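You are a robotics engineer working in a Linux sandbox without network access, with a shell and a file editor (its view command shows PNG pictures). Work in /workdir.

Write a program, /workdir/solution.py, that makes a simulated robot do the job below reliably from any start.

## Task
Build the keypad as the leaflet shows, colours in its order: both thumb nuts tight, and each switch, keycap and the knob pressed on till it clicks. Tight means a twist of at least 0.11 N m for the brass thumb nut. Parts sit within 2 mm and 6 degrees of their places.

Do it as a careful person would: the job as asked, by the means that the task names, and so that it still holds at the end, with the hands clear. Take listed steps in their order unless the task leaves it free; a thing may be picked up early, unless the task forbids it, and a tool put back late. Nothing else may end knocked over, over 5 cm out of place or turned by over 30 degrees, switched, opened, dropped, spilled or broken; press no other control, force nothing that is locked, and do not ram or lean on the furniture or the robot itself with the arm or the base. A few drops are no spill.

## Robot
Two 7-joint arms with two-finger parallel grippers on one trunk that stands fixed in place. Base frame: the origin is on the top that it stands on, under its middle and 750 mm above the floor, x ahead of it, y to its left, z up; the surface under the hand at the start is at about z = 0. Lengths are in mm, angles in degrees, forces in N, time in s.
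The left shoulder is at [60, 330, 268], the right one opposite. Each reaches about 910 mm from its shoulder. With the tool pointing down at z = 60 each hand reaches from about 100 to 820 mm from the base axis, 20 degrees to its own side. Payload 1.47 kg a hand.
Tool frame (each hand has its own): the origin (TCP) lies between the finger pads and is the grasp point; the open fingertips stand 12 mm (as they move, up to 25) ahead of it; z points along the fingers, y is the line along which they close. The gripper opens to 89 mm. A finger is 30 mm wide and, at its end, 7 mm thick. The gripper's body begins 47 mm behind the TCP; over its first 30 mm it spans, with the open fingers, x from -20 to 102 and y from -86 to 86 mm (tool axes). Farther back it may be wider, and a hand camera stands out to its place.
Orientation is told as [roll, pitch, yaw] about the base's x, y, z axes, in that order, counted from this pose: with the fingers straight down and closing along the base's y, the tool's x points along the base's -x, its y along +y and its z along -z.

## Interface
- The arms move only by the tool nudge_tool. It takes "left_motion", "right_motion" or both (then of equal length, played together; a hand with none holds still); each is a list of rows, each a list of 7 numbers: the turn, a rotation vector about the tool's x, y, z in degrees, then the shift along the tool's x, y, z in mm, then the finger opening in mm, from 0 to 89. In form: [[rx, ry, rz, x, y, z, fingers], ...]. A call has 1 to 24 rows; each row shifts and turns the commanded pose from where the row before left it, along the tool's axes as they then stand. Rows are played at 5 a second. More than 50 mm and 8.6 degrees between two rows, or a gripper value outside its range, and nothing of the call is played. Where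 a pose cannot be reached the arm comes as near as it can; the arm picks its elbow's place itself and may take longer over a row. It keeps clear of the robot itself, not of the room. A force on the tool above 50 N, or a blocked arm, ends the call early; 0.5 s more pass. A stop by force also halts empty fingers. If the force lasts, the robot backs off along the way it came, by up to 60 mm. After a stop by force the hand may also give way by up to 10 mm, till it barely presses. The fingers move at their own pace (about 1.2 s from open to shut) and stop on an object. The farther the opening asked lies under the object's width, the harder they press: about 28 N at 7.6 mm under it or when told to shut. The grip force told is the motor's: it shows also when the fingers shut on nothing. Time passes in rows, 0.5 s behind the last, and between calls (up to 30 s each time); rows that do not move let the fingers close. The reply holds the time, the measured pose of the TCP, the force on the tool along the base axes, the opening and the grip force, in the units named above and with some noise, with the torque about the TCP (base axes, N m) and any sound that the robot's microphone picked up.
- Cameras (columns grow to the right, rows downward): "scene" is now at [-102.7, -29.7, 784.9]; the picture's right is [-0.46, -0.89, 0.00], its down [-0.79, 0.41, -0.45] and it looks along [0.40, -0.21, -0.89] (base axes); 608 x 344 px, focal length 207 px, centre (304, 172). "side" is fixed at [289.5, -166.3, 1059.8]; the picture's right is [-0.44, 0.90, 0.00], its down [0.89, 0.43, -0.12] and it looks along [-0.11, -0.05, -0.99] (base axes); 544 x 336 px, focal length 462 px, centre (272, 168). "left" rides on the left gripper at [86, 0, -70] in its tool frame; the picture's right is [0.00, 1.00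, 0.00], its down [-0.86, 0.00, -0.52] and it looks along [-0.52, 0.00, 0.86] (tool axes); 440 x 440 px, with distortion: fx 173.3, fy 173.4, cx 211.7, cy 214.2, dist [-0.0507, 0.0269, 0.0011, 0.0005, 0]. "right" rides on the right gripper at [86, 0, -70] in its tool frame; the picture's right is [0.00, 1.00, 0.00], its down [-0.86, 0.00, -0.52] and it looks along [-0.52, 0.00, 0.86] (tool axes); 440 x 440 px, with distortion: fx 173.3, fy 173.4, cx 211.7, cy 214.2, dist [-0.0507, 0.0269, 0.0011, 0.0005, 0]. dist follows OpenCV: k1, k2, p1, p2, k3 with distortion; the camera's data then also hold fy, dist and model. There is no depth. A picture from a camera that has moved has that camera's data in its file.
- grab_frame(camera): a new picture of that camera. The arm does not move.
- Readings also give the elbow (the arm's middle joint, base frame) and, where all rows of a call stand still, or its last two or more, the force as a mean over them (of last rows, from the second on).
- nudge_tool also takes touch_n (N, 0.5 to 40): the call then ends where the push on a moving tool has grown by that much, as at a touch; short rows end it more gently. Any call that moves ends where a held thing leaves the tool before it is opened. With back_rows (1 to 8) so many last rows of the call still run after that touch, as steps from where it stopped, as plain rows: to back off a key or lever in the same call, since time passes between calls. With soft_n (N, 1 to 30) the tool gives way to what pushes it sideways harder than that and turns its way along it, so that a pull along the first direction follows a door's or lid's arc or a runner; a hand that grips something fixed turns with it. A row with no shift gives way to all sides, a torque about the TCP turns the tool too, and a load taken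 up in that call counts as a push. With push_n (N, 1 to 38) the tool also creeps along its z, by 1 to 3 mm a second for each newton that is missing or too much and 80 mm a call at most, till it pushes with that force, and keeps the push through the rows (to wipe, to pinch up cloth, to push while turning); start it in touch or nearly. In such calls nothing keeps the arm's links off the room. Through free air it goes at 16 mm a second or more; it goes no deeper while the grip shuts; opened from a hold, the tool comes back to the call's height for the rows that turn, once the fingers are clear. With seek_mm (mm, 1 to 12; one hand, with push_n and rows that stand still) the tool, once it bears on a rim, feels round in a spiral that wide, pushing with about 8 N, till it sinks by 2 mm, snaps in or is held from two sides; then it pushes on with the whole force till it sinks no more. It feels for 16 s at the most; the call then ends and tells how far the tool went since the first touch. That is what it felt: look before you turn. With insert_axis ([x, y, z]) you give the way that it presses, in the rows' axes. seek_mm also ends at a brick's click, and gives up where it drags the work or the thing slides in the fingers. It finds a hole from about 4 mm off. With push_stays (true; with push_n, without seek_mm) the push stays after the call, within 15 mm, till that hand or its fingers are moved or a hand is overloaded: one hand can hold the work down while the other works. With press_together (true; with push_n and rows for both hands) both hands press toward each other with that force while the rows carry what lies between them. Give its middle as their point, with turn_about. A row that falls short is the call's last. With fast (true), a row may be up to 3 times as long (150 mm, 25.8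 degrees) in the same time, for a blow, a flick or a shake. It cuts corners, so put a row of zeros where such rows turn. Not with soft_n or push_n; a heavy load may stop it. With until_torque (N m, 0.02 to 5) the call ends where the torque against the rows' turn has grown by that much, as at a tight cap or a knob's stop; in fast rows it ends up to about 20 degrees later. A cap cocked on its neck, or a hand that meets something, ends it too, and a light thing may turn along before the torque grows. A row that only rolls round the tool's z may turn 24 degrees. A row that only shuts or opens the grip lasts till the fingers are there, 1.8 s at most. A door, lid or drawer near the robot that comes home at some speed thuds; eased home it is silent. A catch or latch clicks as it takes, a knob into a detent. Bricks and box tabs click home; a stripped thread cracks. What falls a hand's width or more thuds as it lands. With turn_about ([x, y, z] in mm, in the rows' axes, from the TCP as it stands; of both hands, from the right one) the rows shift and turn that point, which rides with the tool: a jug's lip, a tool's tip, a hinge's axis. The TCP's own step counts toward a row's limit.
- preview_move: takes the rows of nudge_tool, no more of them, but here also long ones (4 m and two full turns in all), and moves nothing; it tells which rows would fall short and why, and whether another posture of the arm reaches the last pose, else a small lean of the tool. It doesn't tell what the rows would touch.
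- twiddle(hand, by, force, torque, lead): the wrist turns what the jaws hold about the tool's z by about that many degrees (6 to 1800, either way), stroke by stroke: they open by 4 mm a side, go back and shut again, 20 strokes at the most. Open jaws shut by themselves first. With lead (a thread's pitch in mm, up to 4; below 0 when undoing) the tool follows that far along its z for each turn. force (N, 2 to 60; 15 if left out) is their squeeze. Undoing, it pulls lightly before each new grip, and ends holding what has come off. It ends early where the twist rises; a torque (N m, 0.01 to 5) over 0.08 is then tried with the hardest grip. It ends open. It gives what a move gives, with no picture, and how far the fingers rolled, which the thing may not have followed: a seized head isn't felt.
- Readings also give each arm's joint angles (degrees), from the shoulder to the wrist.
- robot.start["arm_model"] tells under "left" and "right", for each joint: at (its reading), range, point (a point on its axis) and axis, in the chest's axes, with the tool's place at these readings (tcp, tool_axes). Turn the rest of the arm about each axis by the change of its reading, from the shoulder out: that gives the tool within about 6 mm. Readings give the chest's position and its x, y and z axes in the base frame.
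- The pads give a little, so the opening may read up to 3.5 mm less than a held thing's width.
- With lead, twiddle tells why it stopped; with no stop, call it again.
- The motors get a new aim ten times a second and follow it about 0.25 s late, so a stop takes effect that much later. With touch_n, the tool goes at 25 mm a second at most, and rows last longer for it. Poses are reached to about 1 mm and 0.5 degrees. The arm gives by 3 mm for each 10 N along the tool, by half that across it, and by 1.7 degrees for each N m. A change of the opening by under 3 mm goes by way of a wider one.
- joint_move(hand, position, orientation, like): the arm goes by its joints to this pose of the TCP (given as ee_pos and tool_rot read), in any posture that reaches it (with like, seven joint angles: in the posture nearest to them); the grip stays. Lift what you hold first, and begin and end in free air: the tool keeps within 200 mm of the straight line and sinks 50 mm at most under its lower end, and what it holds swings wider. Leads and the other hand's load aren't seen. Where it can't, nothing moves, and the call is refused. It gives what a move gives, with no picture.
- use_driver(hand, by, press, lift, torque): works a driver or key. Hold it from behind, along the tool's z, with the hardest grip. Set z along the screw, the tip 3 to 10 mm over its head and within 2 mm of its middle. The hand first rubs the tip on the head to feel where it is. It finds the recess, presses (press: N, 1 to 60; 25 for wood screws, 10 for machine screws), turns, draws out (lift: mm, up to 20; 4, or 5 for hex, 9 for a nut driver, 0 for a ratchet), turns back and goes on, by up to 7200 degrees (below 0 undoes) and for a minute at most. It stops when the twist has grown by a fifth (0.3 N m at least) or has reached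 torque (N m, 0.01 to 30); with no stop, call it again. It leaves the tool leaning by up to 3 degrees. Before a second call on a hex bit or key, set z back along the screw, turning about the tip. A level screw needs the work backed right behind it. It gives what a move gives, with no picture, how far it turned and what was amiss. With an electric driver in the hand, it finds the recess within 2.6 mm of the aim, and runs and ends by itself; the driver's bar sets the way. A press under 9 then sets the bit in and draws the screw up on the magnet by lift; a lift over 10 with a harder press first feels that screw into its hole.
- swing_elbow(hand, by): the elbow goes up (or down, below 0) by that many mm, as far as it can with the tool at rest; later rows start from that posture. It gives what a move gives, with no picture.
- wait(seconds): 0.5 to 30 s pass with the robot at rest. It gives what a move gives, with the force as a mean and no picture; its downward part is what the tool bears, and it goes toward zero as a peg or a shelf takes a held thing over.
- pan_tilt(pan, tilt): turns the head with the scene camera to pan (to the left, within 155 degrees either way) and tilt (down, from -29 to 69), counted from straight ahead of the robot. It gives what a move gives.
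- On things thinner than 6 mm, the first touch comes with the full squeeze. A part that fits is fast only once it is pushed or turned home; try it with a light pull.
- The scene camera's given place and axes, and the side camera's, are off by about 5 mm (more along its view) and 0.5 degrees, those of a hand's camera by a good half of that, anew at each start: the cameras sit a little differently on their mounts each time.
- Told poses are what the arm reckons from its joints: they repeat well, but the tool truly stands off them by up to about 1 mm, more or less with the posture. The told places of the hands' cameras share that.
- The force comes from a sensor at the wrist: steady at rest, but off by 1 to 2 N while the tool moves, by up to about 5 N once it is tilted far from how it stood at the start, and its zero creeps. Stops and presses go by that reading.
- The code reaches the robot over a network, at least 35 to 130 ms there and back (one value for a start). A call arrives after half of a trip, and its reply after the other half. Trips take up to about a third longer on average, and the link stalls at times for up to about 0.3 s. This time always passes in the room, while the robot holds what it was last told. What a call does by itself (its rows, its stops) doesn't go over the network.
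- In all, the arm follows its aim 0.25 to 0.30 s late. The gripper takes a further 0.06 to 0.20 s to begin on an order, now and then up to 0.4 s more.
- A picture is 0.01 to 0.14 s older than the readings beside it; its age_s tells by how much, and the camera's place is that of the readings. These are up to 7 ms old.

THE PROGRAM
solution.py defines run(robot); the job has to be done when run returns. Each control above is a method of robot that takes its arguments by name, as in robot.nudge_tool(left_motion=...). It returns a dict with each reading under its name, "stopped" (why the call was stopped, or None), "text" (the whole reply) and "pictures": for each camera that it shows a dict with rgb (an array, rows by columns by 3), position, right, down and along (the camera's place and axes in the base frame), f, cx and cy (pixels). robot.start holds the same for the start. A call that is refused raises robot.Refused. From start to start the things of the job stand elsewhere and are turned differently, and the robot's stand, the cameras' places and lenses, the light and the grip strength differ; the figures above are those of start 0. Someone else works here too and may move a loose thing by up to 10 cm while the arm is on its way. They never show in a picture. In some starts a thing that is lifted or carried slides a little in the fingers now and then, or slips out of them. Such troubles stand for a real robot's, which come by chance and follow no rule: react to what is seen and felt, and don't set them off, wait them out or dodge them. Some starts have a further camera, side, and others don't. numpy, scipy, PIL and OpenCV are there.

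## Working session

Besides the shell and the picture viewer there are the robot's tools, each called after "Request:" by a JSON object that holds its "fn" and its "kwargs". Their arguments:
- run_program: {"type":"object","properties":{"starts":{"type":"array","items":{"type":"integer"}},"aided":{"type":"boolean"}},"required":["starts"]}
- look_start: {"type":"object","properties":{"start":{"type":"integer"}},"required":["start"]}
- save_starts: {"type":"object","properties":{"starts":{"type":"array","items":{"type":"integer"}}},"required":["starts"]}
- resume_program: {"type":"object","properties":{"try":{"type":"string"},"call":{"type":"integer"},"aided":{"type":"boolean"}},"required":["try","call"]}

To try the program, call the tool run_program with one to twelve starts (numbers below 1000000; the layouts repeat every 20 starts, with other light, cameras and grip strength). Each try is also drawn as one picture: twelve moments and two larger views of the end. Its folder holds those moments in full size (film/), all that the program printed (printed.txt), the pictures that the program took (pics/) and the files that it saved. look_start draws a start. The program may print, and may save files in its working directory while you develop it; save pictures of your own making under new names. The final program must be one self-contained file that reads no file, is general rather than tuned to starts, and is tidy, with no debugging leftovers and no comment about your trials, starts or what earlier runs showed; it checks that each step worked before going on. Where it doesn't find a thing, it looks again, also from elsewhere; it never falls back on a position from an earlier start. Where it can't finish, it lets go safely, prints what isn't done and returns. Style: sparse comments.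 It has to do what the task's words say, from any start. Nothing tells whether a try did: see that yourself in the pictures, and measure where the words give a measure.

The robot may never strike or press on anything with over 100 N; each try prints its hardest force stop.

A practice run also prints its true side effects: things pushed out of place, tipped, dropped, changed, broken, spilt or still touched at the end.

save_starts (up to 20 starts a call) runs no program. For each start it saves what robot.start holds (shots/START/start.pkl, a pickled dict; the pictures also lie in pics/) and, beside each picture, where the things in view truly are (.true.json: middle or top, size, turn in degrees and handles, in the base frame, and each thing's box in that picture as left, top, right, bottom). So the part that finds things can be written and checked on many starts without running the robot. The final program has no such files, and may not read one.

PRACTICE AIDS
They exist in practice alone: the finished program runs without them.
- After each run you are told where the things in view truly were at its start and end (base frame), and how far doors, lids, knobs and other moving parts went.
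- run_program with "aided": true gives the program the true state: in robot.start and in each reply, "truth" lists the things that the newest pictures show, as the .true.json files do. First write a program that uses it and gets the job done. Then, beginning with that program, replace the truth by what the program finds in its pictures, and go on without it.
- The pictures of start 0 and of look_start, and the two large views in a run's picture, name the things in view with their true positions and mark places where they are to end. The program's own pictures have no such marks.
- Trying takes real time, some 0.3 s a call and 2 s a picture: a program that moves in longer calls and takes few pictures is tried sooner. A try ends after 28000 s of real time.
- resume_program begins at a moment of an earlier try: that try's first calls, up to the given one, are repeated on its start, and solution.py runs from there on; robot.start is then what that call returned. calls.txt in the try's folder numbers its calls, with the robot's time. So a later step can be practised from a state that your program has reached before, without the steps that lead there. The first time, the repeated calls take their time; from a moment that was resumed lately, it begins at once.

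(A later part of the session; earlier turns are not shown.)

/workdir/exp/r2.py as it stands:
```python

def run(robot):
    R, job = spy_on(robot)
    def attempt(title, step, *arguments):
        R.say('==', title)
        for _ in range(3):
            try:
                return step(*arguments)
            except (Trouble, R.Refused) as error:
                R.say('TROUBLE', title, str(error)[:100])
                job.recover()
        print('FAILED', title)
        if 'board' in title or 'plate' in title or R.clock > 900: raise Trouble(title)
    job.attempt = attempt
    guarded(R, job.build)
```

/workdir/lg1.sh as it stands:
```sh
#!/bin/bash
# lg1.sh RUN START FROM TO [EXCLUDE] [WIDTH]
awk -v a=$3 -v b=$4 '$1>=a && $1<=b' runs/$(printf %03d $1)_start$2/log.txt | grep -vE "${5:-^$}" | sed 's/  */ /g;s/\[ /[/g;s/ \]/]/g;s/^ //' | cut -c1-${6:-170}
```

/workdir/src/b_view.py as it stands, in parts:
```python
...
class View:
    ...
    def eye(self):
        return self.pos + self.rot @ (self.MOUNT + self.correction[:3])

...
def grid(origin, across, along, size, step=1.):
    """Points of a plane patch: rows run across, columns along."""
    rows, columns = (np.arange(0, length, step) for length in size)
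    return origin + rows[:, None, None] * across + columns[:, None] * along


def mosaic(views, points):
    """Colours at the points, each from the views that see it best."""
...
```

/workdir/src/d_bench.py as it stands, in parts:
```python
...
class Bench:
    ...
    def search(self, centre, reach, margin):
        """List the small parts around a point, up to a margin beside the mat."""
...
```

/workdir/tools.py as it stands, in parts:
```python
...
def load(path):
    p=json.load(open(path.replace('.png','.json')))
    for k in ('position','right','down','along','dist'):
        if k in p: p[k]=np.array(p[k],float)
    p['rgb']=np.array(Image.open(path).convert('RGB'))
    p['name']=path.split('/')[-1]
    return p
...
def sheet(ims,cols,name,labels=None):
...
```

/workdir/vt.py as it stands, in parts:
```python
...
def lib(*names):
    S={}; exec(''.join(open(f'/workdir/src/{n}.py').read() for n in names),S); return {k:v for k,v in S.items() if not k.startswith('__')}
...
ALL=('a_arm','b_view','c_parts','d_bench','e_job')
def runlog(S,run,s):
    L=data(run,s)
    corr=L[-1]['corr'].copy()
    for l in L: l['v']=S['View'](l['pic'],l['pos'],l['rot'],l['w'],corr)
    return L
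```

```bash
cd /workdir; python3 - <<'E'
import pickle,numpy as np,itertools,re,collections
np.set_printoptions(precision=2,suppress=True,linewidth=220)
o=pickle.load(open('runs/023_start0/out.pkl','rb'))
for (f,t),g in itertools.groupby(o['fine'],lambda r:(r[0],r[1][:5].strip())):
    g=list(g); P=np.array([r[3] for r in g]); A=np.array([r[2] for r in g]); W=np.array([r[4] for r in g])
    print(f,t); 
    if t=='yaw': print('  yaw',W[:,2].round(1)); print('  x',P[:,0].round(1)); continue
    for i,n in enumerate('xyz'): print('  ',n,(P-A)[:,i].round(1))
    print('   yaw',W[:,2].round(1))
print(len(o['map'])); print(o['map'][0][3][:700]); print(o['map'][-3][3][:700])
E
```

```text
False stay
   x [0. 0. 0. 0. 0.]
   y [-0.1 -0.1 -0.1 -0.1 -0.1]
   z [0.1 0.2 0.2 0.2 0.2]
   yaw [0.1 0.1 0.1 0.1 0.1]
False step0
   x [-0.2 -0.5 -0.8 -0.3 -0.6 -0.8 -1.1 -0.6 -0.4 -0.1  0.1 -0.1  0.1 -0.4 -0.1  0.1]
   y [-0.1 -0.1 -0.1 -0.6 -0.6 -0.6 -0.6  0.8  0.7  0.7  0.7 -0.5 -0.5  0.1  0.   0. ]
   z [ 0.2  0.2  0.2  0.   0.   0.   0.  -0.1 -0.1 -0.1 -0.1 -0.1  0.   0.   0.   0. ]
   yaw [0.1 0.1 0.1 0.1 0.1 0.1 0.1 0.1 0.1 0.1 0.1 0.1 0.1 0.1 0.1 0.1]
False step1
   x [ 0.1  0.1  0.1  0.5  0.5 -0.3 -0.4 -0.4 -0.4 -0.4 -0.4 -0.4  0.1  0.1  0.1  0. ]
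   y [-0.2 -0.5 -0.8 -0.2 -0.4 -0.3 -0.6 -0.8 -0.6 -0.3 -0.1  0.2 -0.9 -0.5 -0.2  0. ]
   z [ 0.   0.   0.   0.   0.   0.   0.   0.   0.   0.   0.   0.  -0.2 -0.2 -0.2 -0.2]
   yaw [0.1 0.1 0.1 0.1 0.1 0.1 0.1 0.1 0.1 0.1 0.1 0.1 0.1 0.1 0.1 0.1]
False yaw
  yaw [0.1 0.1 0.1 0.1 0.6 0.6 0.6 0.6 0.6 0.1 0.1 0.1]
  x [0.  0.  0.  0.1 0.1 0.1 0.1 0.1 0.1 0.  0.  0.1]
False down
   x [ 0.   0.2  0.3  0.5  0.1  0.  -0.2  0.1 -0.1  0.  -0.1  0.1  0.2 -0.8]
   y [ 0.2  0.   0.   0.1  0.2  0.2 -0.1 -0.5 -0.3 -0.4  0.2  0.1 -0.1  0.3]
   z [-0.5 -0.6  0.  -0.3 -0.4 -0.7 -0.9 -1.1 -1.1 -1.6 -1.1 -1.4 -1.1 -1.7]
   yaw [0.1 0.1 0.1 0.1 0.1 0.1 0.2 0.1 0.1 0.1 0.1 0.1 0.1 0.1]
True stay
   x [-0.3 -0.3 -0.3 -0.3 -0.3]
   y [-0.1 -0.1 -0.1 -0.1 -0.1]
   z [-0.1 -0.1 -0.1 -0.1 -0.1]
   yaw [0.1 0.1 0.1 0.1 0.1]
True step0
   x [-0.6 -0.8 -0.1  0.2 -0.1 -0.3 -0.6  0.1  0.4 -0.5 -0.1  0.1  0.4  0.6 -0.8 -0.3]
   y [-0.1 -0.1 -0.5  0.4  0.4  0.4  0.4 -0.3 -0.2  0.3  0.2  0.2  0.2  0.2  0.  -0.1]
   z [-0.1 -0.1  0.  -0.1 -0.1 -0.1 -0.1 -0.2 -0.2 -0.2 -0.2 -0.2 -0.2 -0.2 -0.3 -0.2]
   yaw [0.1 0.1 0.1 0.1 0.1 0.1 0.1 0.1 0.1 0.1 0.1 0.1 0.1 0.1 0.1 0.1]
True step1
   x [-0.4  0.3  0.3  0.3  0.3  0.3  0.3 -0.3 -0.2  0.3  0.2  0.2  0.2  0.2  0.2 -0.2]
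   y [-0.4  0.3 -0.1 -0.3 -0.6 -0.7 -1.1  0.   0.2 -0.7 -0.4 -0.1  0.1  0.4  0.6 -0.2]
   z [-0.2 -0.5 -0.5 -0.5 -0.5 -0.5 -0.5 -0.3 -0.3 -0.2 -0.2 -0.2 -0.2 -0.2 -0.2 -0.4]
   yaw [0.1 0.1 0.1 0.1 0.1 0.1 0.1 0.1 0.1 0.1 0.1 0.1 0.1 0.1 0.1 0.1]
True yaw
  yaw [0.1 0.1 0.1 0.1 0.6 0.6 0.6 0.6 0.6 0.1 0.1 0.1]
  x [-0.1 -0.1 -0.1 -0.1 -0.1 -0.1 -0.1 -0.1 -0.1 -0.1 -0.1 -0.1]
True down
   x [ 0.1  0.3  0.1  0.3  0.3  0.4 -0.1 -0.1  0.   0.   0.   0.   0.   0.1]
   y [-0.1  0.   0.  -0.3  0.1 -0.2  0.3 -0.2  0.   0.1  0.   0.1 -0.1  0.2]
   z [ 0.  -0.1 -0.4 -0.6 -0.4 -0.5 -0.7 -1.  -0.6 -1.1 -1.2 -1.3 -1.7 -1.9]
   yaw [0.1 0.1 0.1 0.1 0.1 0.1 0.1 0.1 0.1 0.1 0.1 0.1 0.1 0.1]
152
every row is in reach
right hand would fall short: row 20, 21 (row 20: the arm would meet the robot's body; short by 9.0 mm and 0.0 degrees; no clear posture reaches the last pose from here)
```

```bash
cd /workdir; python3 - <<'E'
import pickle,numpy as np,re,collections
o=pickle.load(open('runs/023_start0/out.pkl','rb'))
why={}
for f in (False,True):
    T=collections.defaultdict(dict)
    for fl,yaw,y,t in o['map']:
        if fl!=f: continue
        m=re.search(r'\(row (\d+): ([^;]*);',t)
        if not m: T[y][yaw]='  ok  '; continue
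        k=why.setdefault(m[2],chr(97+len(why))); r=int(m[1])
        T[y][yaw]='%4d%s '%(240-10*(r-3) if r>2 else -r,k)
    print('flipped',f,'   yaw',list(range(0,360,45)))
    for y in sorted(T): print('%5d'%y,''.join(T[y].get(a,'  -   ') for a in range(0,360,45)))
print(why)
E
grep REFUSED runs/023_start0/log.txt | cut -c1-170 | awk '{$1="";$2="";print}' | uniq -c | head -20
```

```text
flipped False    yaw [0, 45, 90, 135, 180, 225, 270, 315]
  -60   ok    70a   ok    ok    ok    70a   ok    90a 
    0  110a   70a   90a   70a   60a   70a   90a   70a 
   60   ok    90a   ok    70a   ok    ok    ok    70a 
  120   ok    ok    ok    ok    ok    ok    ok    ok  
  170  110b  110b  110b  110b  110b  110b  110b  110b 
flipped True    yaw [0, 45, 90, 135, 180, 225, 270, 315]
 -450  110a   ok    90a   ok   110a   ok   140a  190a 
 -410  150a  170a  140a  150a  140a  170a  150a  210a 
 -370  230a  190a  190a  180a   -2d  190a  190a  200a 
 -330  230a  180a  200a  180a   -1d  180a  200a  180a 
 -290  230a  210a  190a  190a  170a  170a  190a  190a 
 -250  150a  210a  150a  170a  140a  150a  140a  170a 
 -200   90a  170a  130a   ok    90a   ok    80d   ok  
 -150   ok    ok    ok    ok    ok    ok    80d   ok  
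 -110  130c  140c  130c  140c  130c  140c   -2e  130e 
  -60   70a   70a   70a   70a   70a   70a   60a   90a 
    0  110a   70a   90a   70a   60a   70a   90a   70a 
   60   ok    90a   ok    70a   ok    ok    ok    70a 
  120  170b  170b  170b  170b  170b  170b  180b  170b 
  170  200b  200b  200b  200b  200b  200b  220b  200b 
{"the arm would meet the robot's body": 'a', 'the arm would meet the other arm': 'b', 'joint 1 at its end (1 is at the shoulder)': 'c', 'joint 5, 7 at its end (1 is at the shoulder)': 'd', 'joint 1, 7 at its end (1 is at the shoulder)': 'e'}
```

```bash
cd /workdir; python3 - <<'E'
from vt import *
L=pickle.load(open('runs/022_start2/log.pkl','rb'))
for l in L:
    if 668<l['clock']<700 or 470<l['clock']<560 and l['held']: print(round(l['clock']),l['tag'][-12:],l['pos'],l['q'].round())
E
grep -h REFUSED runs/022_start{2,4,16,15}/log.txt | sed 's/.*joint_move//;s/it found no way there; nothing moved/NW/;s/.position.: //;s/.orientation.: //;s/.like.: //' | uniq -c | cut -c1-140 | awk 'NR%2' | head -48
```

```text
479  [294.3 -56.2  94.7] [ 30.  19.  23. 118. 170. -45. -30.]
480  [ 292.9 -126.3   94.6] [ 10.  12.  35. 129. 170. -42. -38.]
508  [293.8 -76.5  94.9] [ 23.  17.  29. 121. 169. -44. -30.]
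509  [ 292.9 -145.6   94.6] [  0.  10.  42. 132. 170. -41. -41.]
541  [293.2 -95.1  95. ] [ 20.  15.  30. 124. 169. -43. -33.]
543  [ 292.7 -165.5   94.4] [-10.   8.  50. 135. 170. -40. -43.]
669 /inspect [  66.8 -188.    89.9] [ 111.  -22.  -18.  163.  170.  -38. -137.]
672 /take [ 113.1 -119.    77.9] [136.  -6. -56. 149. 170. -35. -33.]
680 /inspect [ 184.8 -156.5   89.7] [107.  -9. -48. 150. 169. -37.  99.]
682 /take [ 105.1 -116.5   78.1] [147.  -8. -63. 149. 167. -35.  63.]
689 /inspect [ 185.3 -156.7   90.2] [100.  -8. -42. 149. 171. -37.  96.]
692 /take [ 105.4 -116.7   77.8] [145.  -8. -62. 149. 168. -35.  62.]
      1  {[293, -140, 82], [0, 0, 90], [9, 11, 34, 132, 170, -39, -40]} NW
      1  {[149, 136, 138], [0, 0, 83], [66, 36, 21, 84, 166, -63, 7]} NW
      1  {[142, 128, 150], [0, 0, 88], [66, 34, 21, 85, 167, -63, 2]} NW
      1  {[140, 127, 158], [0, 0, 90], [67, 33, 21, 85, 167, -64, 1]} NW
      1  {[293, -95, 95], [0, 0, 90], [21, 15, 28, 124, 170, -43, -34]} NW
      1  {[141, 181, 130], [0, 0, -134], [71, 47, 21, 67, 163, -69, -134]} NW
      1  {[97, 166, 120], [0, 0, -120], [74, 43, 21, 76, 164, -64, -143]} NW
      1  {[155, 186, 209], [0, 1, -138], [71, 48, 22, 53, 164, -82, -134]} NW
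      1  {[97, 166, 120], [0, 0, -120], [74, 43, 21, 76, 164, -64, -143]} NW
      1  {[155, 184, 235], [0, 0, -141], [71, 47, 22, 49, 164, -86, -132]} NW
     12  {[140, 166, 120], [0, 0, 90], [69, 44, 21, 74, 164, -65, 2]} NW
      1  {[223, -453, 105], [-4, 4, 17], [-21, -10, -5, 151, 169, -40, -36]} NW
      1  {[292, -308, 94], [0, 0, 90], [71, -7, -61, 145, 170, -38, -72]} NW
      1  {[247, -9, 98], [36, 8, -50], [4, -14, 65, 150, 170, -1, 135]} NW
      1  {[290, -390, 94], [0, 0, -90], [58, -7, -68, 144, 170, -39, 88]} NW
      1  {[290, -244, 91], [0, 0, 90], [110, -6, -85, 143, 170, -38, -57]} NW
      1  {[290, -249, 91], [0, 0, 90], [106, -6, -82, 143, 170, -38, -58]} NW
      1  {[66, 197, 120], [0, 0, -150], [80, 50, 21, 63, 163, -70, -110]} NW
      2  {[156, 196, 135], [0, 0, -150], [71, 53, 21, 56, 163, -74, -121]} NW
      1  {[144, 197, 208], [0, 0, -149], [74, 52, 22, 46, 163, -85, -122]} NW
      1  {[118, 195, 194], [0, 1, -149], [75, 48, 21, 54, 163, -80, -118]} NW
      1  {[108, 193, 249], [0, 1, -149], [78, 50, 22, 42, 163, -90, -118]} NW
      1  {[134, 179, 194], [0, 1, -134], [72, 44, 21, 62, 164, -76, -135]} NW
      1  {[136, 189, 249], [0, 1, -145], [75, 49, 22, 43, 163, -90, -126]} NW
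      1  {[133, 178, 199], [0, 1, -134], [72, 43, 21, 62, 164, -77, -135]} NW
      1  {[136, 187, 257], [-1, 1, -145], [74, 48, 22, 43, 163, -90, -126]} NW
      1  {[133, 176, 205], [0, 1, -136], [71, 43, 22, 62, 165, -78, -133]} NW
      1  {[110, 183, 269], [-1, 0, -147], [77, 46, 20, 45, 166, -90, -122]} NW
      3  {[162, 160, 130], [0, 0, 76], [66, 43, 21, 74, 164, -66, 13]} NW
      1  {[144, 131, 150], [0, 0, 88], [66, 34, 21, 85, 167, -63, 2]} NW
```

```bash
cd /workdir; ./lg1.sh 22 15 40 110 'REFUSED|RECOVER' 130 | head -8; echo; ./lg1.sh 22 16 326 1000 'search|REFUSED|RECOVER|settle|touch|plan|took|inspect.*None' 135 | head -60
```

```text
42 #28 leaflet 0.17 ('green', 'red', 'yellow', 'blue', 'white', 'purple')
42 #28 == the board
50 #36 measure 0.64 [272.76 116.84 19.5] -174.79 20.05 0.33 ([317.0, 122.0, 23.0], -175.0, 4)
65 #51 measure 0.57 [268.51 121.08 -14.62] 177.49 12.13 0.19 ([317.0, 122.0, 23.0], -175.0, 4)
86 #68 measure 0.51 [274.84 117.72 12.16] -175.11 4.02 0.35 ([317.0, 122.0, 23.0], -175.0, 4)
102 #83 measure 0.46 [268.77 119.26 33.88] -177.45 36.78 0.24 ([317.0, 122.0, 23.0], -175.0, 4)
102 #83 TROUBLE the board a long part is not to be seen
107 #89 measure 0.49 [272.18 122.25 37.08] -177.4 47.19 0.29 ([317.0, 122.0, 23.0], -175.0, 4)

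340 #319 release [293.2 -255.4 52.4] [-0.4 0.3 -0.8] [293.23 -184.09 30.39] 0.2
348 #327 measure 0.74 [293.17 -185.45 30.69] -90.0 0.15 0.91 ([293.0, -186.0, 28.0], -90.0, 0)
348 #327 == a thumb nut
394 #355 inspect 0.57 brass nut 1 brass nut [251.09 -446.2 11.5] tilt 0 m 0.87 e 0.31 err [0.09 -0.2 -0.5] 0 0
399 #358 confirm True brass nut [251.09 -446.2 11.5] tilt 0 m 0.87 e 0.31 err [0.09 -0.2 -0.5] 0 0
411 #367 keypad [292.9 -185.31 30.6] -90.1 0.94 True
411 #367 hold err [-0.03 -0.16 -0.4] 0 None
419 #374 push 4 12 [293. -92.2 64.] [0. 0.1 3.7] 35.3
420 #375 push 1 3 [293. -92.2 64.] [0.3 0.6 0.8] 35.3
497 #411 * nudge_tool {'until_torque': 0.08} [292.6, -92.6, 58.7] [-0.2, 0.2, 0.3] stopped in row 12 : the torque grew by the amount as
532 #412 * twiddle {'by': 720, 'force': 15, 'torque': 0.17, 'lead': 1.0} [292.4, -92.5, 57.2] [0.1, -0.3, 0.2] fingers rolled: 285.0 | 
532 #412 release [292.4 -92.5 57.2] [0.1 -0.3 0.2] [292.31 -92.53 34.] 0.22
533 #414 TROUBLE a thumb nut it did not get tight
535 #416 inspect 0.52 brass nut 1 brass nut [290.44 -21.12 11.5] tilt 0 m 0.87 e 0.43 err [0.44 -0.12 -0.5] 0 0
539 #419 confirm True brass nut [290.47 -21.17 11.5] tilt 0 m 0.86 e 0.43 err [0.47 -0.17 -0.5] 0 0
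547 #427 keypad [292.71 -186.03 30.6] -89.71 0.86 True
547 #427 hold err [0.61 -0.16 -0.1] 0 None
554 #434 push 4 12 [292.3 -93.7 70.8] [-0.3 -1.1 3.3] 41.9
572 #435 push 9 8 [292.4 -95.1 65.7] [2.4 -1.2 9.8] 36.8
573 #436 push 1 3 [291.4 -95.5 66.6] [0.7 -0.7 0.7] 37.7
610 #457 * nudge_tool {'until_torque': 0.08} [290.4, -94.0, 64.0] [1.2, -1.3, 0.1] stopped in row 3 : the torque grew by the amount ask
666 #458 * twiddle {'by': 720, 'force': 15, 'torque': 0.17, 'lead': 1.0} [293.1, -92.5, 62.4] [0.4, -0.5, 0.7] fingers rolled: 720.0
666 #458 release [293.1 -92.5 62.4] [0.4 -0.5 0.7] [293.53 -92.23 39.] 0.22
668 #460 TROUBLE a thumb nut it did not get tight
672 #464 inspect 5.47 yellow switch 2 yellow keycap [155.63 -116.93 8.72] tilt 21 m 0.68 e 0.5 err [-0.37 0.07 -0.28] 0.4 23
772 #527 inspect 5.62 yellow keycap 2 yellow keycap [155.73 -116.87 9.29] tilt 23 m 0.59 e 0.57 err [-0.27 0.13 0.29] 0.8 23
849 #572 inspect 3.42 yellow keycap 2 yellow keycap [155.55 -117.38 8.72] tilt 19 m 0.58 e 0.48 err [-0.45 -0.38 -0.28] 1.7 23
926 #615 inspect 5.05 yellow keycap 2 yellow keycap [155.32 -117.01 8.05] tilt 22 m 0.59 e 0.62 err [-0.68 -0.01 -0.95] 1.0 23
980 #656 TROUBLE a thumb nut the brass nut is not to be seen
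980 #656 end
```

```bash
cd /workdir; ./lg1.sh 22 4 30 1300 'search|REFUSED|RECOVER' 135 | awk '/touch|in hand|TROUBLE|set down|False.*err|tilt [1-9]/ || $1>1000' | grep -v "settle\|keypad\|plan\|None \[" | head -70
```

```text
72 #51 in hand [-0.49 0.28 0.46] [0. 0.05 -0.18] 0.85 [294.82 -284. 65.58] ([294.0, -284.0, 73.0], -90.0, 0)
80 #57 * nudge_tool {'touch_n': 3} [293.1, -343.8, 52.7] [-0.1, -0.2, 0.3] stopped in row 10 : touch
132 #89 in hand [-0.28 -0.11 -1.18] [-0. 0.51 -0.07] 0.79 [292.27 -284.4 63.75] ([294.0, -285.0, 61.0], -90.0, 1)
140 #95 * nudge_tool {'touch_n': 3} [291.6, -284.1, 49.2] [-0.1, 0.2, 0.0] stopped in row 9 : touch
648 #403 inspect 4.25 blue keycap 2 blue keycap [265.09 63.38 7.08] tilt 75 m 0.53 e 0.19 err [-32.91 508.38 -4.92] -15.7 0
733 #453 inspect 4.42 blue keycap 2 blue switch [263.83 62.5 7.89] tilt 25 m 0.42 e 0.23 err [-2.17 -2.5 0.89] 3.1 137
740 #456 confirm True blue switch [263.67 62.82 7.48] tilt 29 m 0.42 e 0.23 err [-2.33 -2.18 0.48] 3.3 137
745 #460 set down
762 #473 inspect 2.68 blue switch 2 blue switch [268.11 -5.11 13.63] tilt 74 m 0.75 e 0.36 err [-1.89 -1.11 -0.37] 6.7 76
772 #477 confirm True blue switch [268.25 -5.08 14.33] tilt 75 m 0.74 e 0.36 err [-1.75 -1.08 0.33] 4.9 76
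778 #481 set down
791 #486 * nudge_tool {'touch_n': 3} [230.1, -17.4, 32.2] [0.0, -0.3, 0.1] stopped in row 5 : touch
1003 #646 hold err [-0.01 -1.5 -0.08] 0 None
1011 #653 push 4 12 [290.5 -263.2 67.3] [-0.6 -0.4 4.5] 38.2
1012 #654 push 1 3 [290.5 -263.2 67.5] [-0.3 -0.4 0.7] 38.4
1012 #654 release [290.5 -263.2 67.5] [-0.3 -0.4 0.7] [290.54 -256.95 44.4] 0.0
1019 #659 push 4 5 [291.1 -262.5 74.7] [-0.1 0. 4.] None
1020 #660 * nudge_tool {'push_n': 12, 'soft_n': 1} [291.2, -262.3, 73.5] [-1.0, -1.5, 12.0] heard: snap
1020 #660 push 12 6 [291.2 -262.3 73.5] [-1. -1.5 12.] None
1022 #661 push 1 4 [289.8 -263.6 73.8] [-0.4 0.1 0.1] None
1024 #663 == the blue keycap
1025 #665 inspect 0.48 blue keycap 1 blue keycap [296.21 -444.1 12.] tilt 0 m 0.83 e 0.34 err [-1.79 0.9 0.] 0.4 0
1031 #668 confirm True blue keycap [296.32 -444.05 12.] tilt 0 m 0.68 e 0.34 err [-1.68 0.95 0.] 0.5 0
1037 #672 took 17.7
1044 #678 hold err [-0.36 -1.32 -0.31] 0 None
1053 #685 push 4 12 [290.3 -281.6 66.8] [-0.9 -0.6 4.4] 38.1
1054 #686 push 1 3 [290.4 -281.5 66.9] [-0.1 -0.2 0.9] 38.2
1054 #686 release [290.4 -281.5 66.9] [-0.1 -0.2 0.9] [290.45 -275.72 44.2] 0.1
1060 #691 push 4 5 [291.2 -281.2 74.6] [-0.4 -1.5 6.9] None
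1062 #692 * nudge_tool {'push_n': 12, 'soft_n': 1} [291.6, -281.8, 73.6] [-1.4, -0.8, 12.0] heard: snap
1062 #692 push 12 6 [291.6 -281.8 73.6] [-1.4 -0.8 12.] None
1063 #693 push 1 4 [289.6 -282.3 73.8] [0.1 -0.1 -0.2] None
1065 #695 == the white keycap
1069 #697 inspect 0.61 white keycap 1 white keycap [318.49 -558.54 12.] tilt 0 m 0.9 e 0.59 err [-0.51 1.46 0.] 0.5 0
1074 #700 confirm True white keycap [318.49 -558.54 12.] tilt 0 m 0.82 e 0.59 err [-0.51 1.46 0.] 0.5 0
1080 #704 took 17.7
1087 #709 hold err [0.69 -1.44 -0.03] 0 None
1095 #716 push 4 12 [291.1 -303.2 67.1] [-1.2 -0.1 4.3] 38.13
1097 #717 push 1 3 [291.1 -303.2 67.3] [-0.8 0.1 0.6] 38.32
1097 #717 release [291.1 -303.2 67.3] [-0.8 0.1 0.6] [291.21 -293.79 44.32] 0.22
1103 #722 push 4 5 [290. -303.3 74.8] [-1.1 -0.5 4.7] None
1104 #723 * nudge_tool {'push_n': 12, 'soft_n': 1} [289.8, -303.2, 73.5] [0.1, -2.0, 8.8] heard: snap
1104 #723 push 12 6 [289.8 -303.2 73.5] [0.1 -2. 8.8] None
1106 #724 push 1 4 [288. -303.8 73.7] [-0.2 -0.1 0.1] None
1108 #726 == the purple keycap
1109 #728 inspect 0.48 purple keycap 1 purple keycap [255.52 -127.95 12.] tilt 0 m 0.82 e 0.21 err [-1.48 -0.95 0.] 0.9 0
1115 #731 confirm True purple keycap [255.69 -127.79 12.] tilt 0 m 0.7 e 0.21 err [-1.31 -0.79 0.] 1.1 0
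1121 #735 took 17.7
1127 #740 hold err [-0.14 -1.03 -0.19] 0 None
1136 #747 * nudge_tool {'push_n': 4, 'soft_n': 1} [289.9, -318.8, 66.2] [0.8, -0.7, 0.5] heard: snap, pop
1136 #747 push 4 12 [289.9 -318.8 66.2] [0.8 -0.7 0.5] 37.18
1137 #748 push 1 3 [290. -319.1 66.1] [0. 0.1 0.8] 37.09
1137 #748 release [290. -319.1 66.1] [0. 0.1 0.8] [290.13 -313.42 43.09] 0.32
1143 #753 push 4 5 [290.4 -318.9 73.4] [-0.9 -0.5 4.4] None
1144 #754 push 12 6 [290.6 -318.7 73.1] [-0.6 -1.5 12.2] None
1146 #755 push 1 4 [289. -319.4 74.] [0.2 0. 0.8] None
1150 #759 push 4 5 [290.8 -318.9 73.6] [-0.7 0. 4.3] None
1152 #760 push 16 6 [291.2 -319. 73.2] [-1.2 0.6 16.6] None
1153 #761 push 1 4 [288.4 -318.7 74.] [0.8 -0.2 1.9] None
1158 #765 TROUBLE the purple keycap it did not click
1159 #766 set down
1178 #769 * nudge_tool {'touch_n': 3} [220.3, -305.7, 46.2] [0.2, -0.1, 0.9] stopped in row 3 : touch
1178 #769 release [220.3 -305.7 46.2] [0.2 -0.1 0.9] [220.34 -299.9 23.22] 0.22
1185 #776 inspect 3.44 purple keycap 2 purple keycap [220.4 -301.07 8.44] tilt 0 m 0.34 e 0.19 err [-1.6 -1.07 -15.56] 1.3 0
1193 #779 confirm False purple keycap [220.37 -301.21 6.] tilt 0 m 0.25 e 0.19 err [-1.63 -1.21 -18.] 1.2 0
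1193 #779 TROUBLE the purple keycap it has moved
1199 #784 inspect 3.39 purple keycap 2 purple keycap [220.64 -300.89 9.37] tilt 0 m 0.34 e 0.21 err [-1.36 -0.89 -14.63] 0.8 0
1204 #786 confirm False purple keycap [220.61 -300.89 9.31] tilt 0 m 0.12 e 0.21 err [-1.39 -0.89 -14.69] 1.0 0
1204 #786 TROUBLE the purple keycap it has moved
1205 #787 end
```

```bash
cd /workdir; grep -h twiddle runs/022_start16/log.txt | cut -c100-300; cat > t9.py <<'E'
from vt import *
S=lib(*ALL); globals().update(S)
L=runlog(S,22,15)
V=[l['v'] for l in L if l['pos'][2]>200][:6]; print([v.pos for v in V])
P=grid(np.array([100,-60,12.]),*np.eye(3)[:2],(380,300),.6)
ims=[mosaic(V,P)[::-1,::-1]]
ims+=[l['pic']['rgb'] for l in L if l['tag'].endswith('measure')][:3]
sheet(ims,4,'a')
E
python3 t9.py
```

```text
.1, -0.3, 0.2] fingers rolled: 285.0 | stopped: it turns too hard, or the strokes slip, at about 0.13 N m
.4, -0.5, 0.7] fingers rolled: 720.0
[array([ 186.7, -545.4,  260. ]), array([ 230. , -506.2,  259.5]), array([ 285.4, -394.7,  259.7]), array([ 272.9, -254. ,  259.6]), array([ 273.4, -134.4,  260. ]), array([273.3, -15.3, 260.1])]
```

View /workdir/tmp/a.png

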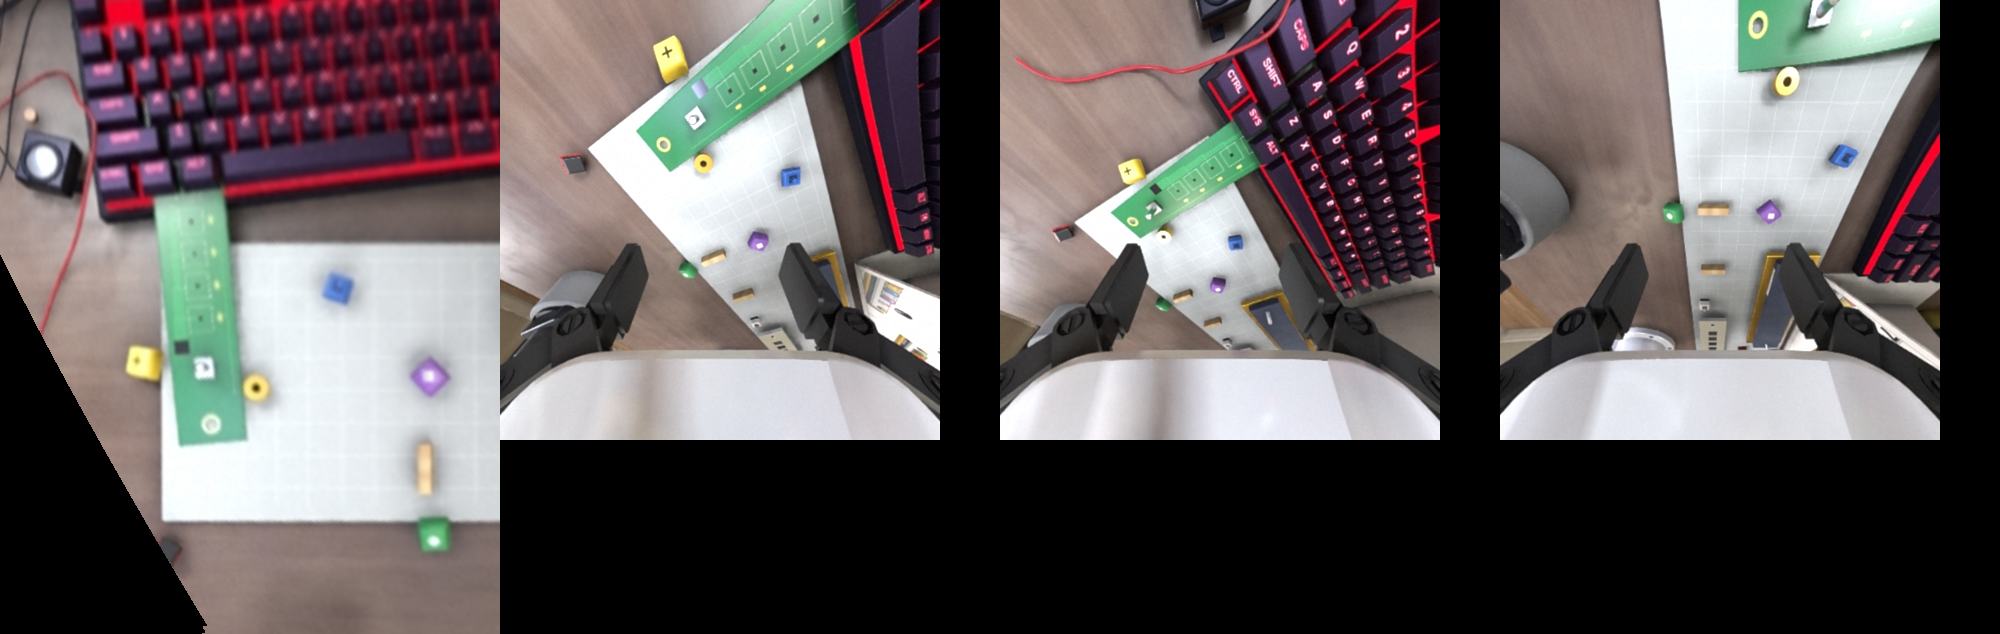

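```bash
cd /workdir; wc -l src/*.py exp/dbg.py exp/r2.py; cat src/a_arm.py
```

```text
  308 src/a_arm.py
  267 src/b_view.py
  278 src/c_parts.py
  250 src/d_bench.py
  342 src/e_job.py
   80 exp/dbg.py
   15 exp/r2.py
 1540 total
"""Builds the keypad with the right hand and its camera. Lengths in mm, angles in degrees."""
from contextlib import suppress
from itertools import permutations, product

import cv2
import numpy as np
from scipy.optimize import least_squares
from scipy.spatial.transform import Rotation

UP = np.array([0., 0., 1.])
TOOL_DOWN = np.diag([-1., 1., -1.])
TRAVEL_Z = 90.


class Trouble(Exception):
    """A step that could not be done."""


def turn(vector):
    return cv2.Rodrigues(np.radians(np.array(vector, float)))[0]


def turn_of(matrix):
    return Rotation.from_matrix(matrix).as_rotvec(degrees=True)


def spin(yaw):
    return turn([0, 0, yaw])


def upright(yaw):
    return spin(yaw) @ TOOL_DOWN


def heading(vector):
    return np.degrees(np.arctan2(vector[1], vector[0]))


def tilt_of(vector):
    return np.degrees(np.arccos(np.clip(vector[2], -1, 1)))


def wrap(angle, period=360):
    return (angle + period / 2) % period - period / 2


def norm(vector):
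    return np.linalg.norm(vector, axis=-1)


def at_height(point, z):
    return np.array([point[0], point[1], z])


def tip_ahead(opening):
    """How far the fingertips stand ahead of the TCP."""
    return np.sqrt(55 ** 2 - (opening / 2 - 9) ** 2) - 29.9


# ---------------------------------------------------------------- the arm

class Chain:
    """Kinematics of one arm, to choose postures and to foresee joint moves."""

    def __init__(self, model, origin, axes):
        self.axes = np.array(model['axis']) @ axes
        self.axes /= norm(self.axes)[:, None]
        self.points = np.array(model['point']) @ axes + origin
        self.tcp = np.array(model['tcp']) @ axes + origin
        self.tool = (np.array(model['tool_axes']) @ axes).T
        self.rest = np.array(model['at'])
        self.low, self.high = np.array(model['range']).T
        self.shoulder = self.points[0]

    def forward(self, joints):
        rot, shift, points, axes = np.eye(3), np.zeros(3), [], []
        for axis, point, angle in zip(self.axes, self.points, joints - self.rest):
            points.append(rot @ point + shift)
            axes.append(rot @ axis)
            rot = rot @ turn(axis * angle)
            shift = points[-1] - rot @ point
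        return rot @ self.tcp + shift, rot @ self.tool, np.array(points), np.array(axes)

    def solve(self, pos, rot, like):
        low, high = self.low + 5, self.high - 5
        stiff = np.array([.3, .03, .3, .03, .6, .03, .003]) ** 2
        joints = np.clip(like, low, high)
        for i in range(40):
            tcp, tool, points, axes = self.forward(joints)
            miss = np.r_[pos - tcp, 3.5 * turn_of(rot @ tool.T)]
            if i > 15 and norm(miss) < .5:
                return joints
            jac = np.vstack([np.radians(np.cross(axes, tcp - points).T), 3.5 * axes.T])
            pull = stiff * (i < 15)
            free = np.ones(7, bool)
            for _ in range(2):
                part = jac * free
                step = np.linalg.solve(part.T @ part + np.diag(pull + .01), part.T @ miss + free * pull * (like - joints))
                free &= ~((joints <= low) & (step < 0) | (joints >= high) & (step > 0))
            joints = np.clip(joints + step * min(1, 25 / (abs(step).max() + 1e-9)), low, high)
        return None

    def needs_flip(self, pos, rot):
        """Close to the shoulder the tool only points down with the wrist folded over."""
        return norm((pos - 247 * rot[:, 2] - self.shoulder)[:2]) < 226

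    def posture(self, pos, rot, flipped):
        """Joint angles for a pose and how strained they are; None where it is out of reach."""
        bearing = heading(pos - 247 * rot[:, 2] - self.shoulder)
        roll = wrap(bearing + 90 - heading(rot[:, 1]) + (30 if flipped else 180))
        like = np.array([bearing * self.axes[0, 2], -15, 0, 145, 155 * flipped, 40 - 80 * flipped, np.clip(roll, -150, 150)])
        joints = self.solve(pos, rot, like)
        if joints is None or (joints[4] > 90) != flipped:
            return None, np.inf
        room = np.minimum(joints - self.low, self.high - joints)
        return joints, np.maximum(0, [30, 20, 20, 8, 15, 20, 35] - room).sum() + .2 * abs(joints[4] - like[4])


class Hand:
    WRIST = np.array([[102, y, z] for y in (-30, 30) for z in (-50, -90)]
                     + [[x, y, z] for x, y in ((45, 0), (-45, 0), (0, 55), (0, -55)) for z in (-85, -250)], float)

    def __init__(self, robot, side):
        start = robot.start
        self.robot, self.side = robot, side
        self.chain = Chain(start['arm_model'][side], np.array(start['chest position']), np.array(start['chest axes']))
        self.wall = None
        self.load = np.zeros((0, 3))
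        self.sounds, self.refused = [], []
        self.read(start)
        self.sync()
        self.opening = min(self.width, 89.)

    def read(self, reply):
        key = self.side + '_'
        self.pos = np.array(reply[key + 'ee_pos'], float)
        self.rot = Rotation.from_euler('xyz', reply[key + 'tool_rot'], degrees=True).as_matrix() @ TOOL_DOWN
        self.force = np.array(reply[key + 'wrist_force'], float)
        self.width = reply[key + 'gripper_width']
        self.joints = np.array(reply[key + 'joint angles'], float)
        self.stopped = reply.get('stopped') or ''
        for line in reply['text'].split('\n'):
            if line.startswith('heard:'):
                self.sounds += line[6:].replace(',', ' ').split()

    def sync(self):
        """Take the measured pose as the commanded one."""
        self.aim, self.aim_rot = self.pos, self.rot

    @property
    def flipped(self):
        return bool(abs(self.joints[4]) > 90)

    def rows(self, steps, **options):
        rows = [[float(value) for value in (*step, self.opening)] for step in steps]
        self.read(self.robot.nudge_tool(**{self.side + '_motion': rows}, **options))
        for step in steps:
            self.aim = self.aim + self.aim_rot @ step[3:]
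            self.aim_rot = self.aim_rot @ turn(step[:3])
        if self.stopped or 'push_n' in options or norm(self.aim - self.pos) > 6:
            self.sync()

    def stay(self, count, **options):
        self.rows([np.zeros(6)] * count, **options)

    def grip(self, opening):
        self.opening = opening
        self.stay(1)

    def push(self, force, count, **options):
        self.stay(count, push_n=force, **(options or {'soft_n': 1}))

    def line(self, pos, rot=None, step=25., **options):
        """Straight move; tells whether the tool got there."""
        rot = self.aim_rot if rot is None else rot
        shift, twist = pos - self.aim, turn_of(self.aim_rot.T @ rot)
        count = int(max(norm(shift) / step, norm(twist) / 8)) + 1
        steps = [np.r_[twist, (self.aim_rot @ turn(twist * i / count)).T @ shift] / count for i in range(count)]
        for i in range(0, count, 24):
            self.rows(steps[i:i + 24], **options)
            if self.stopped:
                return False
        return norm(self.pos - pos) < 3

    def settle(self, pos, rot):
        """Straight move, with the lag of the joints made up for."""
        self.line(pos, rot, step=8)
        for _ in range(4):
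            miss, twist = pos - self.pos, turn_of(rot @ self.rot.T)
            if norm(miss[:2]) < .2 and abs(miss[2]) < .8 and norm(twist) < .15:
                break
            self.line(self.aim + .8 * miss, turn(.8 * twist) @ self.aim_rot)

    def rise(self, z=TRAVEL_Z):
        for _ in range(3):
            if self.pos[2] < z - 6:
                self.line(at_height(self.aim, z))

    def hull(self, pos, rot, opening=None):
        """Outer points of the hand's body, and of its fingertips with what they hold."""
        opening = self.opening if opening is None else opening
        signs, tip = np.array(list(product((-1, 1), (-1, 1), (1,)))), tip_ahead(opening)
        body = np.vstack([self.WRIST, signs * [16, 41 + opening / 2, tip - 59]])
        body = ((body + body[:, None]) / 2)[np.triu_indices(len(body))]
        tips = np.vstack([signs * [15, 7 + opening / 2, tip], self.load])
        return pos + body @ rot.T, pos + tips @ rot.T

    def room(self, pos, rot, opening=None):
        """Least distance of the hand and its load from the leaflet, the robot's stands and things on the table."""
        body, tips = self.hull(pos, rot, opening)
        points = np.vstack([body, tips])
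        x, y, z = points.T
        gaps = [body[:, 2] - 26, np.hypot(x - self.chain.shoulder[0], abs(y) - abs(self.chain.shoulder[1])) - 64,
                np.hypot(x, y) - np.where(abs(z - 92) < 30, 74, 52)]
        if self.wall is not None:
            gaps.append(np.max([.866 * (self.wall[0] - x) + .5 * z, z - 235, np.minimum(y - self.wall[1], z - 45)], 0))
        return min(gap.min() for gap in gaps)

    def lowest(self, pos, rot):
        return np.vstack(self.hull(pos, rot))[:, 2].min()

    def strain(self, pos, rot, flipped, opening=None):
        """Cost of standing at a pose; infinite where the hand can't be."""
        room = self.room(pos, rot, opening)
        if room < 1 or self.chain.needs_flip(pos, rot) and not flipped:
            return np.inf
        if any(norm(pos - place) < 20 and norm(rot - way).max() < .08 for place, way in self.refused):
            return np.inf
        joints, strain = self.chain.posture(pos, rot, flipped)
        return strain if joints is None else strain + 2 * max(0, 15 - room) + .03 * abs(joints - self.joints).max()

    def choose(self, options):
        """The cheapest of (cost, poses, opening, result), and the wrist posture that serves all its poses."""
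        least, choice = np.inf, None
        for cost, poses, opening, result in sorted(options, key=lambda option: option[0]):
            for flipped in (self.flipped,) if len(self.load) else (False, True):
                total = cost + 40 * (flipped != self.flipped)
                for pos, rot in poses:
                    if total < least:
                        total += self.strain(pos, rot, flipped, opening)
                if total < least:
                    least, choice = total, (result, flipped)
        if choice is None:
            raise Trouble('the arm cannot get there')
        return choice

    def swing(self, pos, rot, joints):
        angles = Rotation.from_matrix(rot @ TOOL_DOWN).as_euler('xyz', degrees=True)
        self.read(self.robot.joint_move(hand=self.side, position=[float(v) for v in pos],
                                        orientation=[float(v) for v in angles], like=[float(v) for v in joints]))
        self.aim, self.aim_rot = np.array(pos, float), rot
        if self.stopped or norm(self.pos - pos) > 6:
            self.sync()
            if norm(self.pos - pos) > 6 and 'left the tool' not in self.stopped:
                raise Trouble('the arm was stopped on its way')

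    def hop(self, pos, rot, depth=0):
        """Joint move in the present posture, split where its arc would come close to something."""
        joints, _ = self.chain.posture(pos, rot, self.flipped)
        if joints is None:
            raise Trouble('a place is out of reach')
        path = [self.chain.forward(self.joints + (joints - self.joints) * t)[:2] for t in np.linspace(0, 1, 13)]
        rooms = [self.room(*pose) for pose in path]
        lows = [self.lowest(*pose) for pose in path]
        if min(rooms) > min(15, rooms[0] - 2, rooms[-1] - 2) and min(lows) > min(60, lows[0] - 3, lows[-1] - 3):
            with suppress(self.robot.Refused):
                return self.swing(pos, rot, joints)
        if depth == 3:
            raise Trouble('no free way for the arm')
        middle, way = (self.pos + pos) / 2, path[6][1]
        for lift, out in product((10, 50, 110, 180), (0, 25, -25, 50, -50, 100)):
            via = middle + [out, 0, lift]
            if self.room(via, way) > 22 and self.strain(via, way, self.flipped) < np.inf:
                self.hop(via, way, depth + 1)
                return self.hop(pos, rot, depth + 1)
        raise Trouble('no free way for the arm')

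    def travel(self, pos, rot, flipped=None):
        pos = np.array(pos, float)
        flipped = self.flipped if flipped is None else flipped
        for lift in (0, 80, 120):
            try:
                self.rise(self.pos[2] + lift)
                if flipped != self.flipped:
                    self.fold(flipped)
                return self.hop(pos, rot)
            except Trouble as error:
                failure = error
        self.refused.append((pos, rot))
        raise failure

    def fold(self, flipped):
        """Change the wrist's posture high above the work, where its wide swing is harmless."""
        for reach, z in ((215, 310), (250, 340), (290, 380)):
            pos, rot = at_height(self.chain.shoulder, z) + [reach, 0, 0], upright(90)
            joints, _ = self.chain.posture(pos, rot, flipped)
            with suppress(self.robot.Refused):
                self.hop(pos, rot)
                return self.swing(pos, rot, joints)
        raise Trouble('the wrist would not change its posture')

    def park(self):
        """Draw an idle arm in and swing it to its own side."""
        self.rise(380)
        start = heading(self.aim - self.chain.shoulder)
        rot = spin(-start) @ self.aim_rot
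        for bearing in np.linspace(start, np.copysign(50, self.chain.shoulder[1]), 3):
            self.line(at_height(self.chain.shoulder, 380) + spin(bearing) @ [300, 0, 0], spin(bearing) @ rot, step=45)
```

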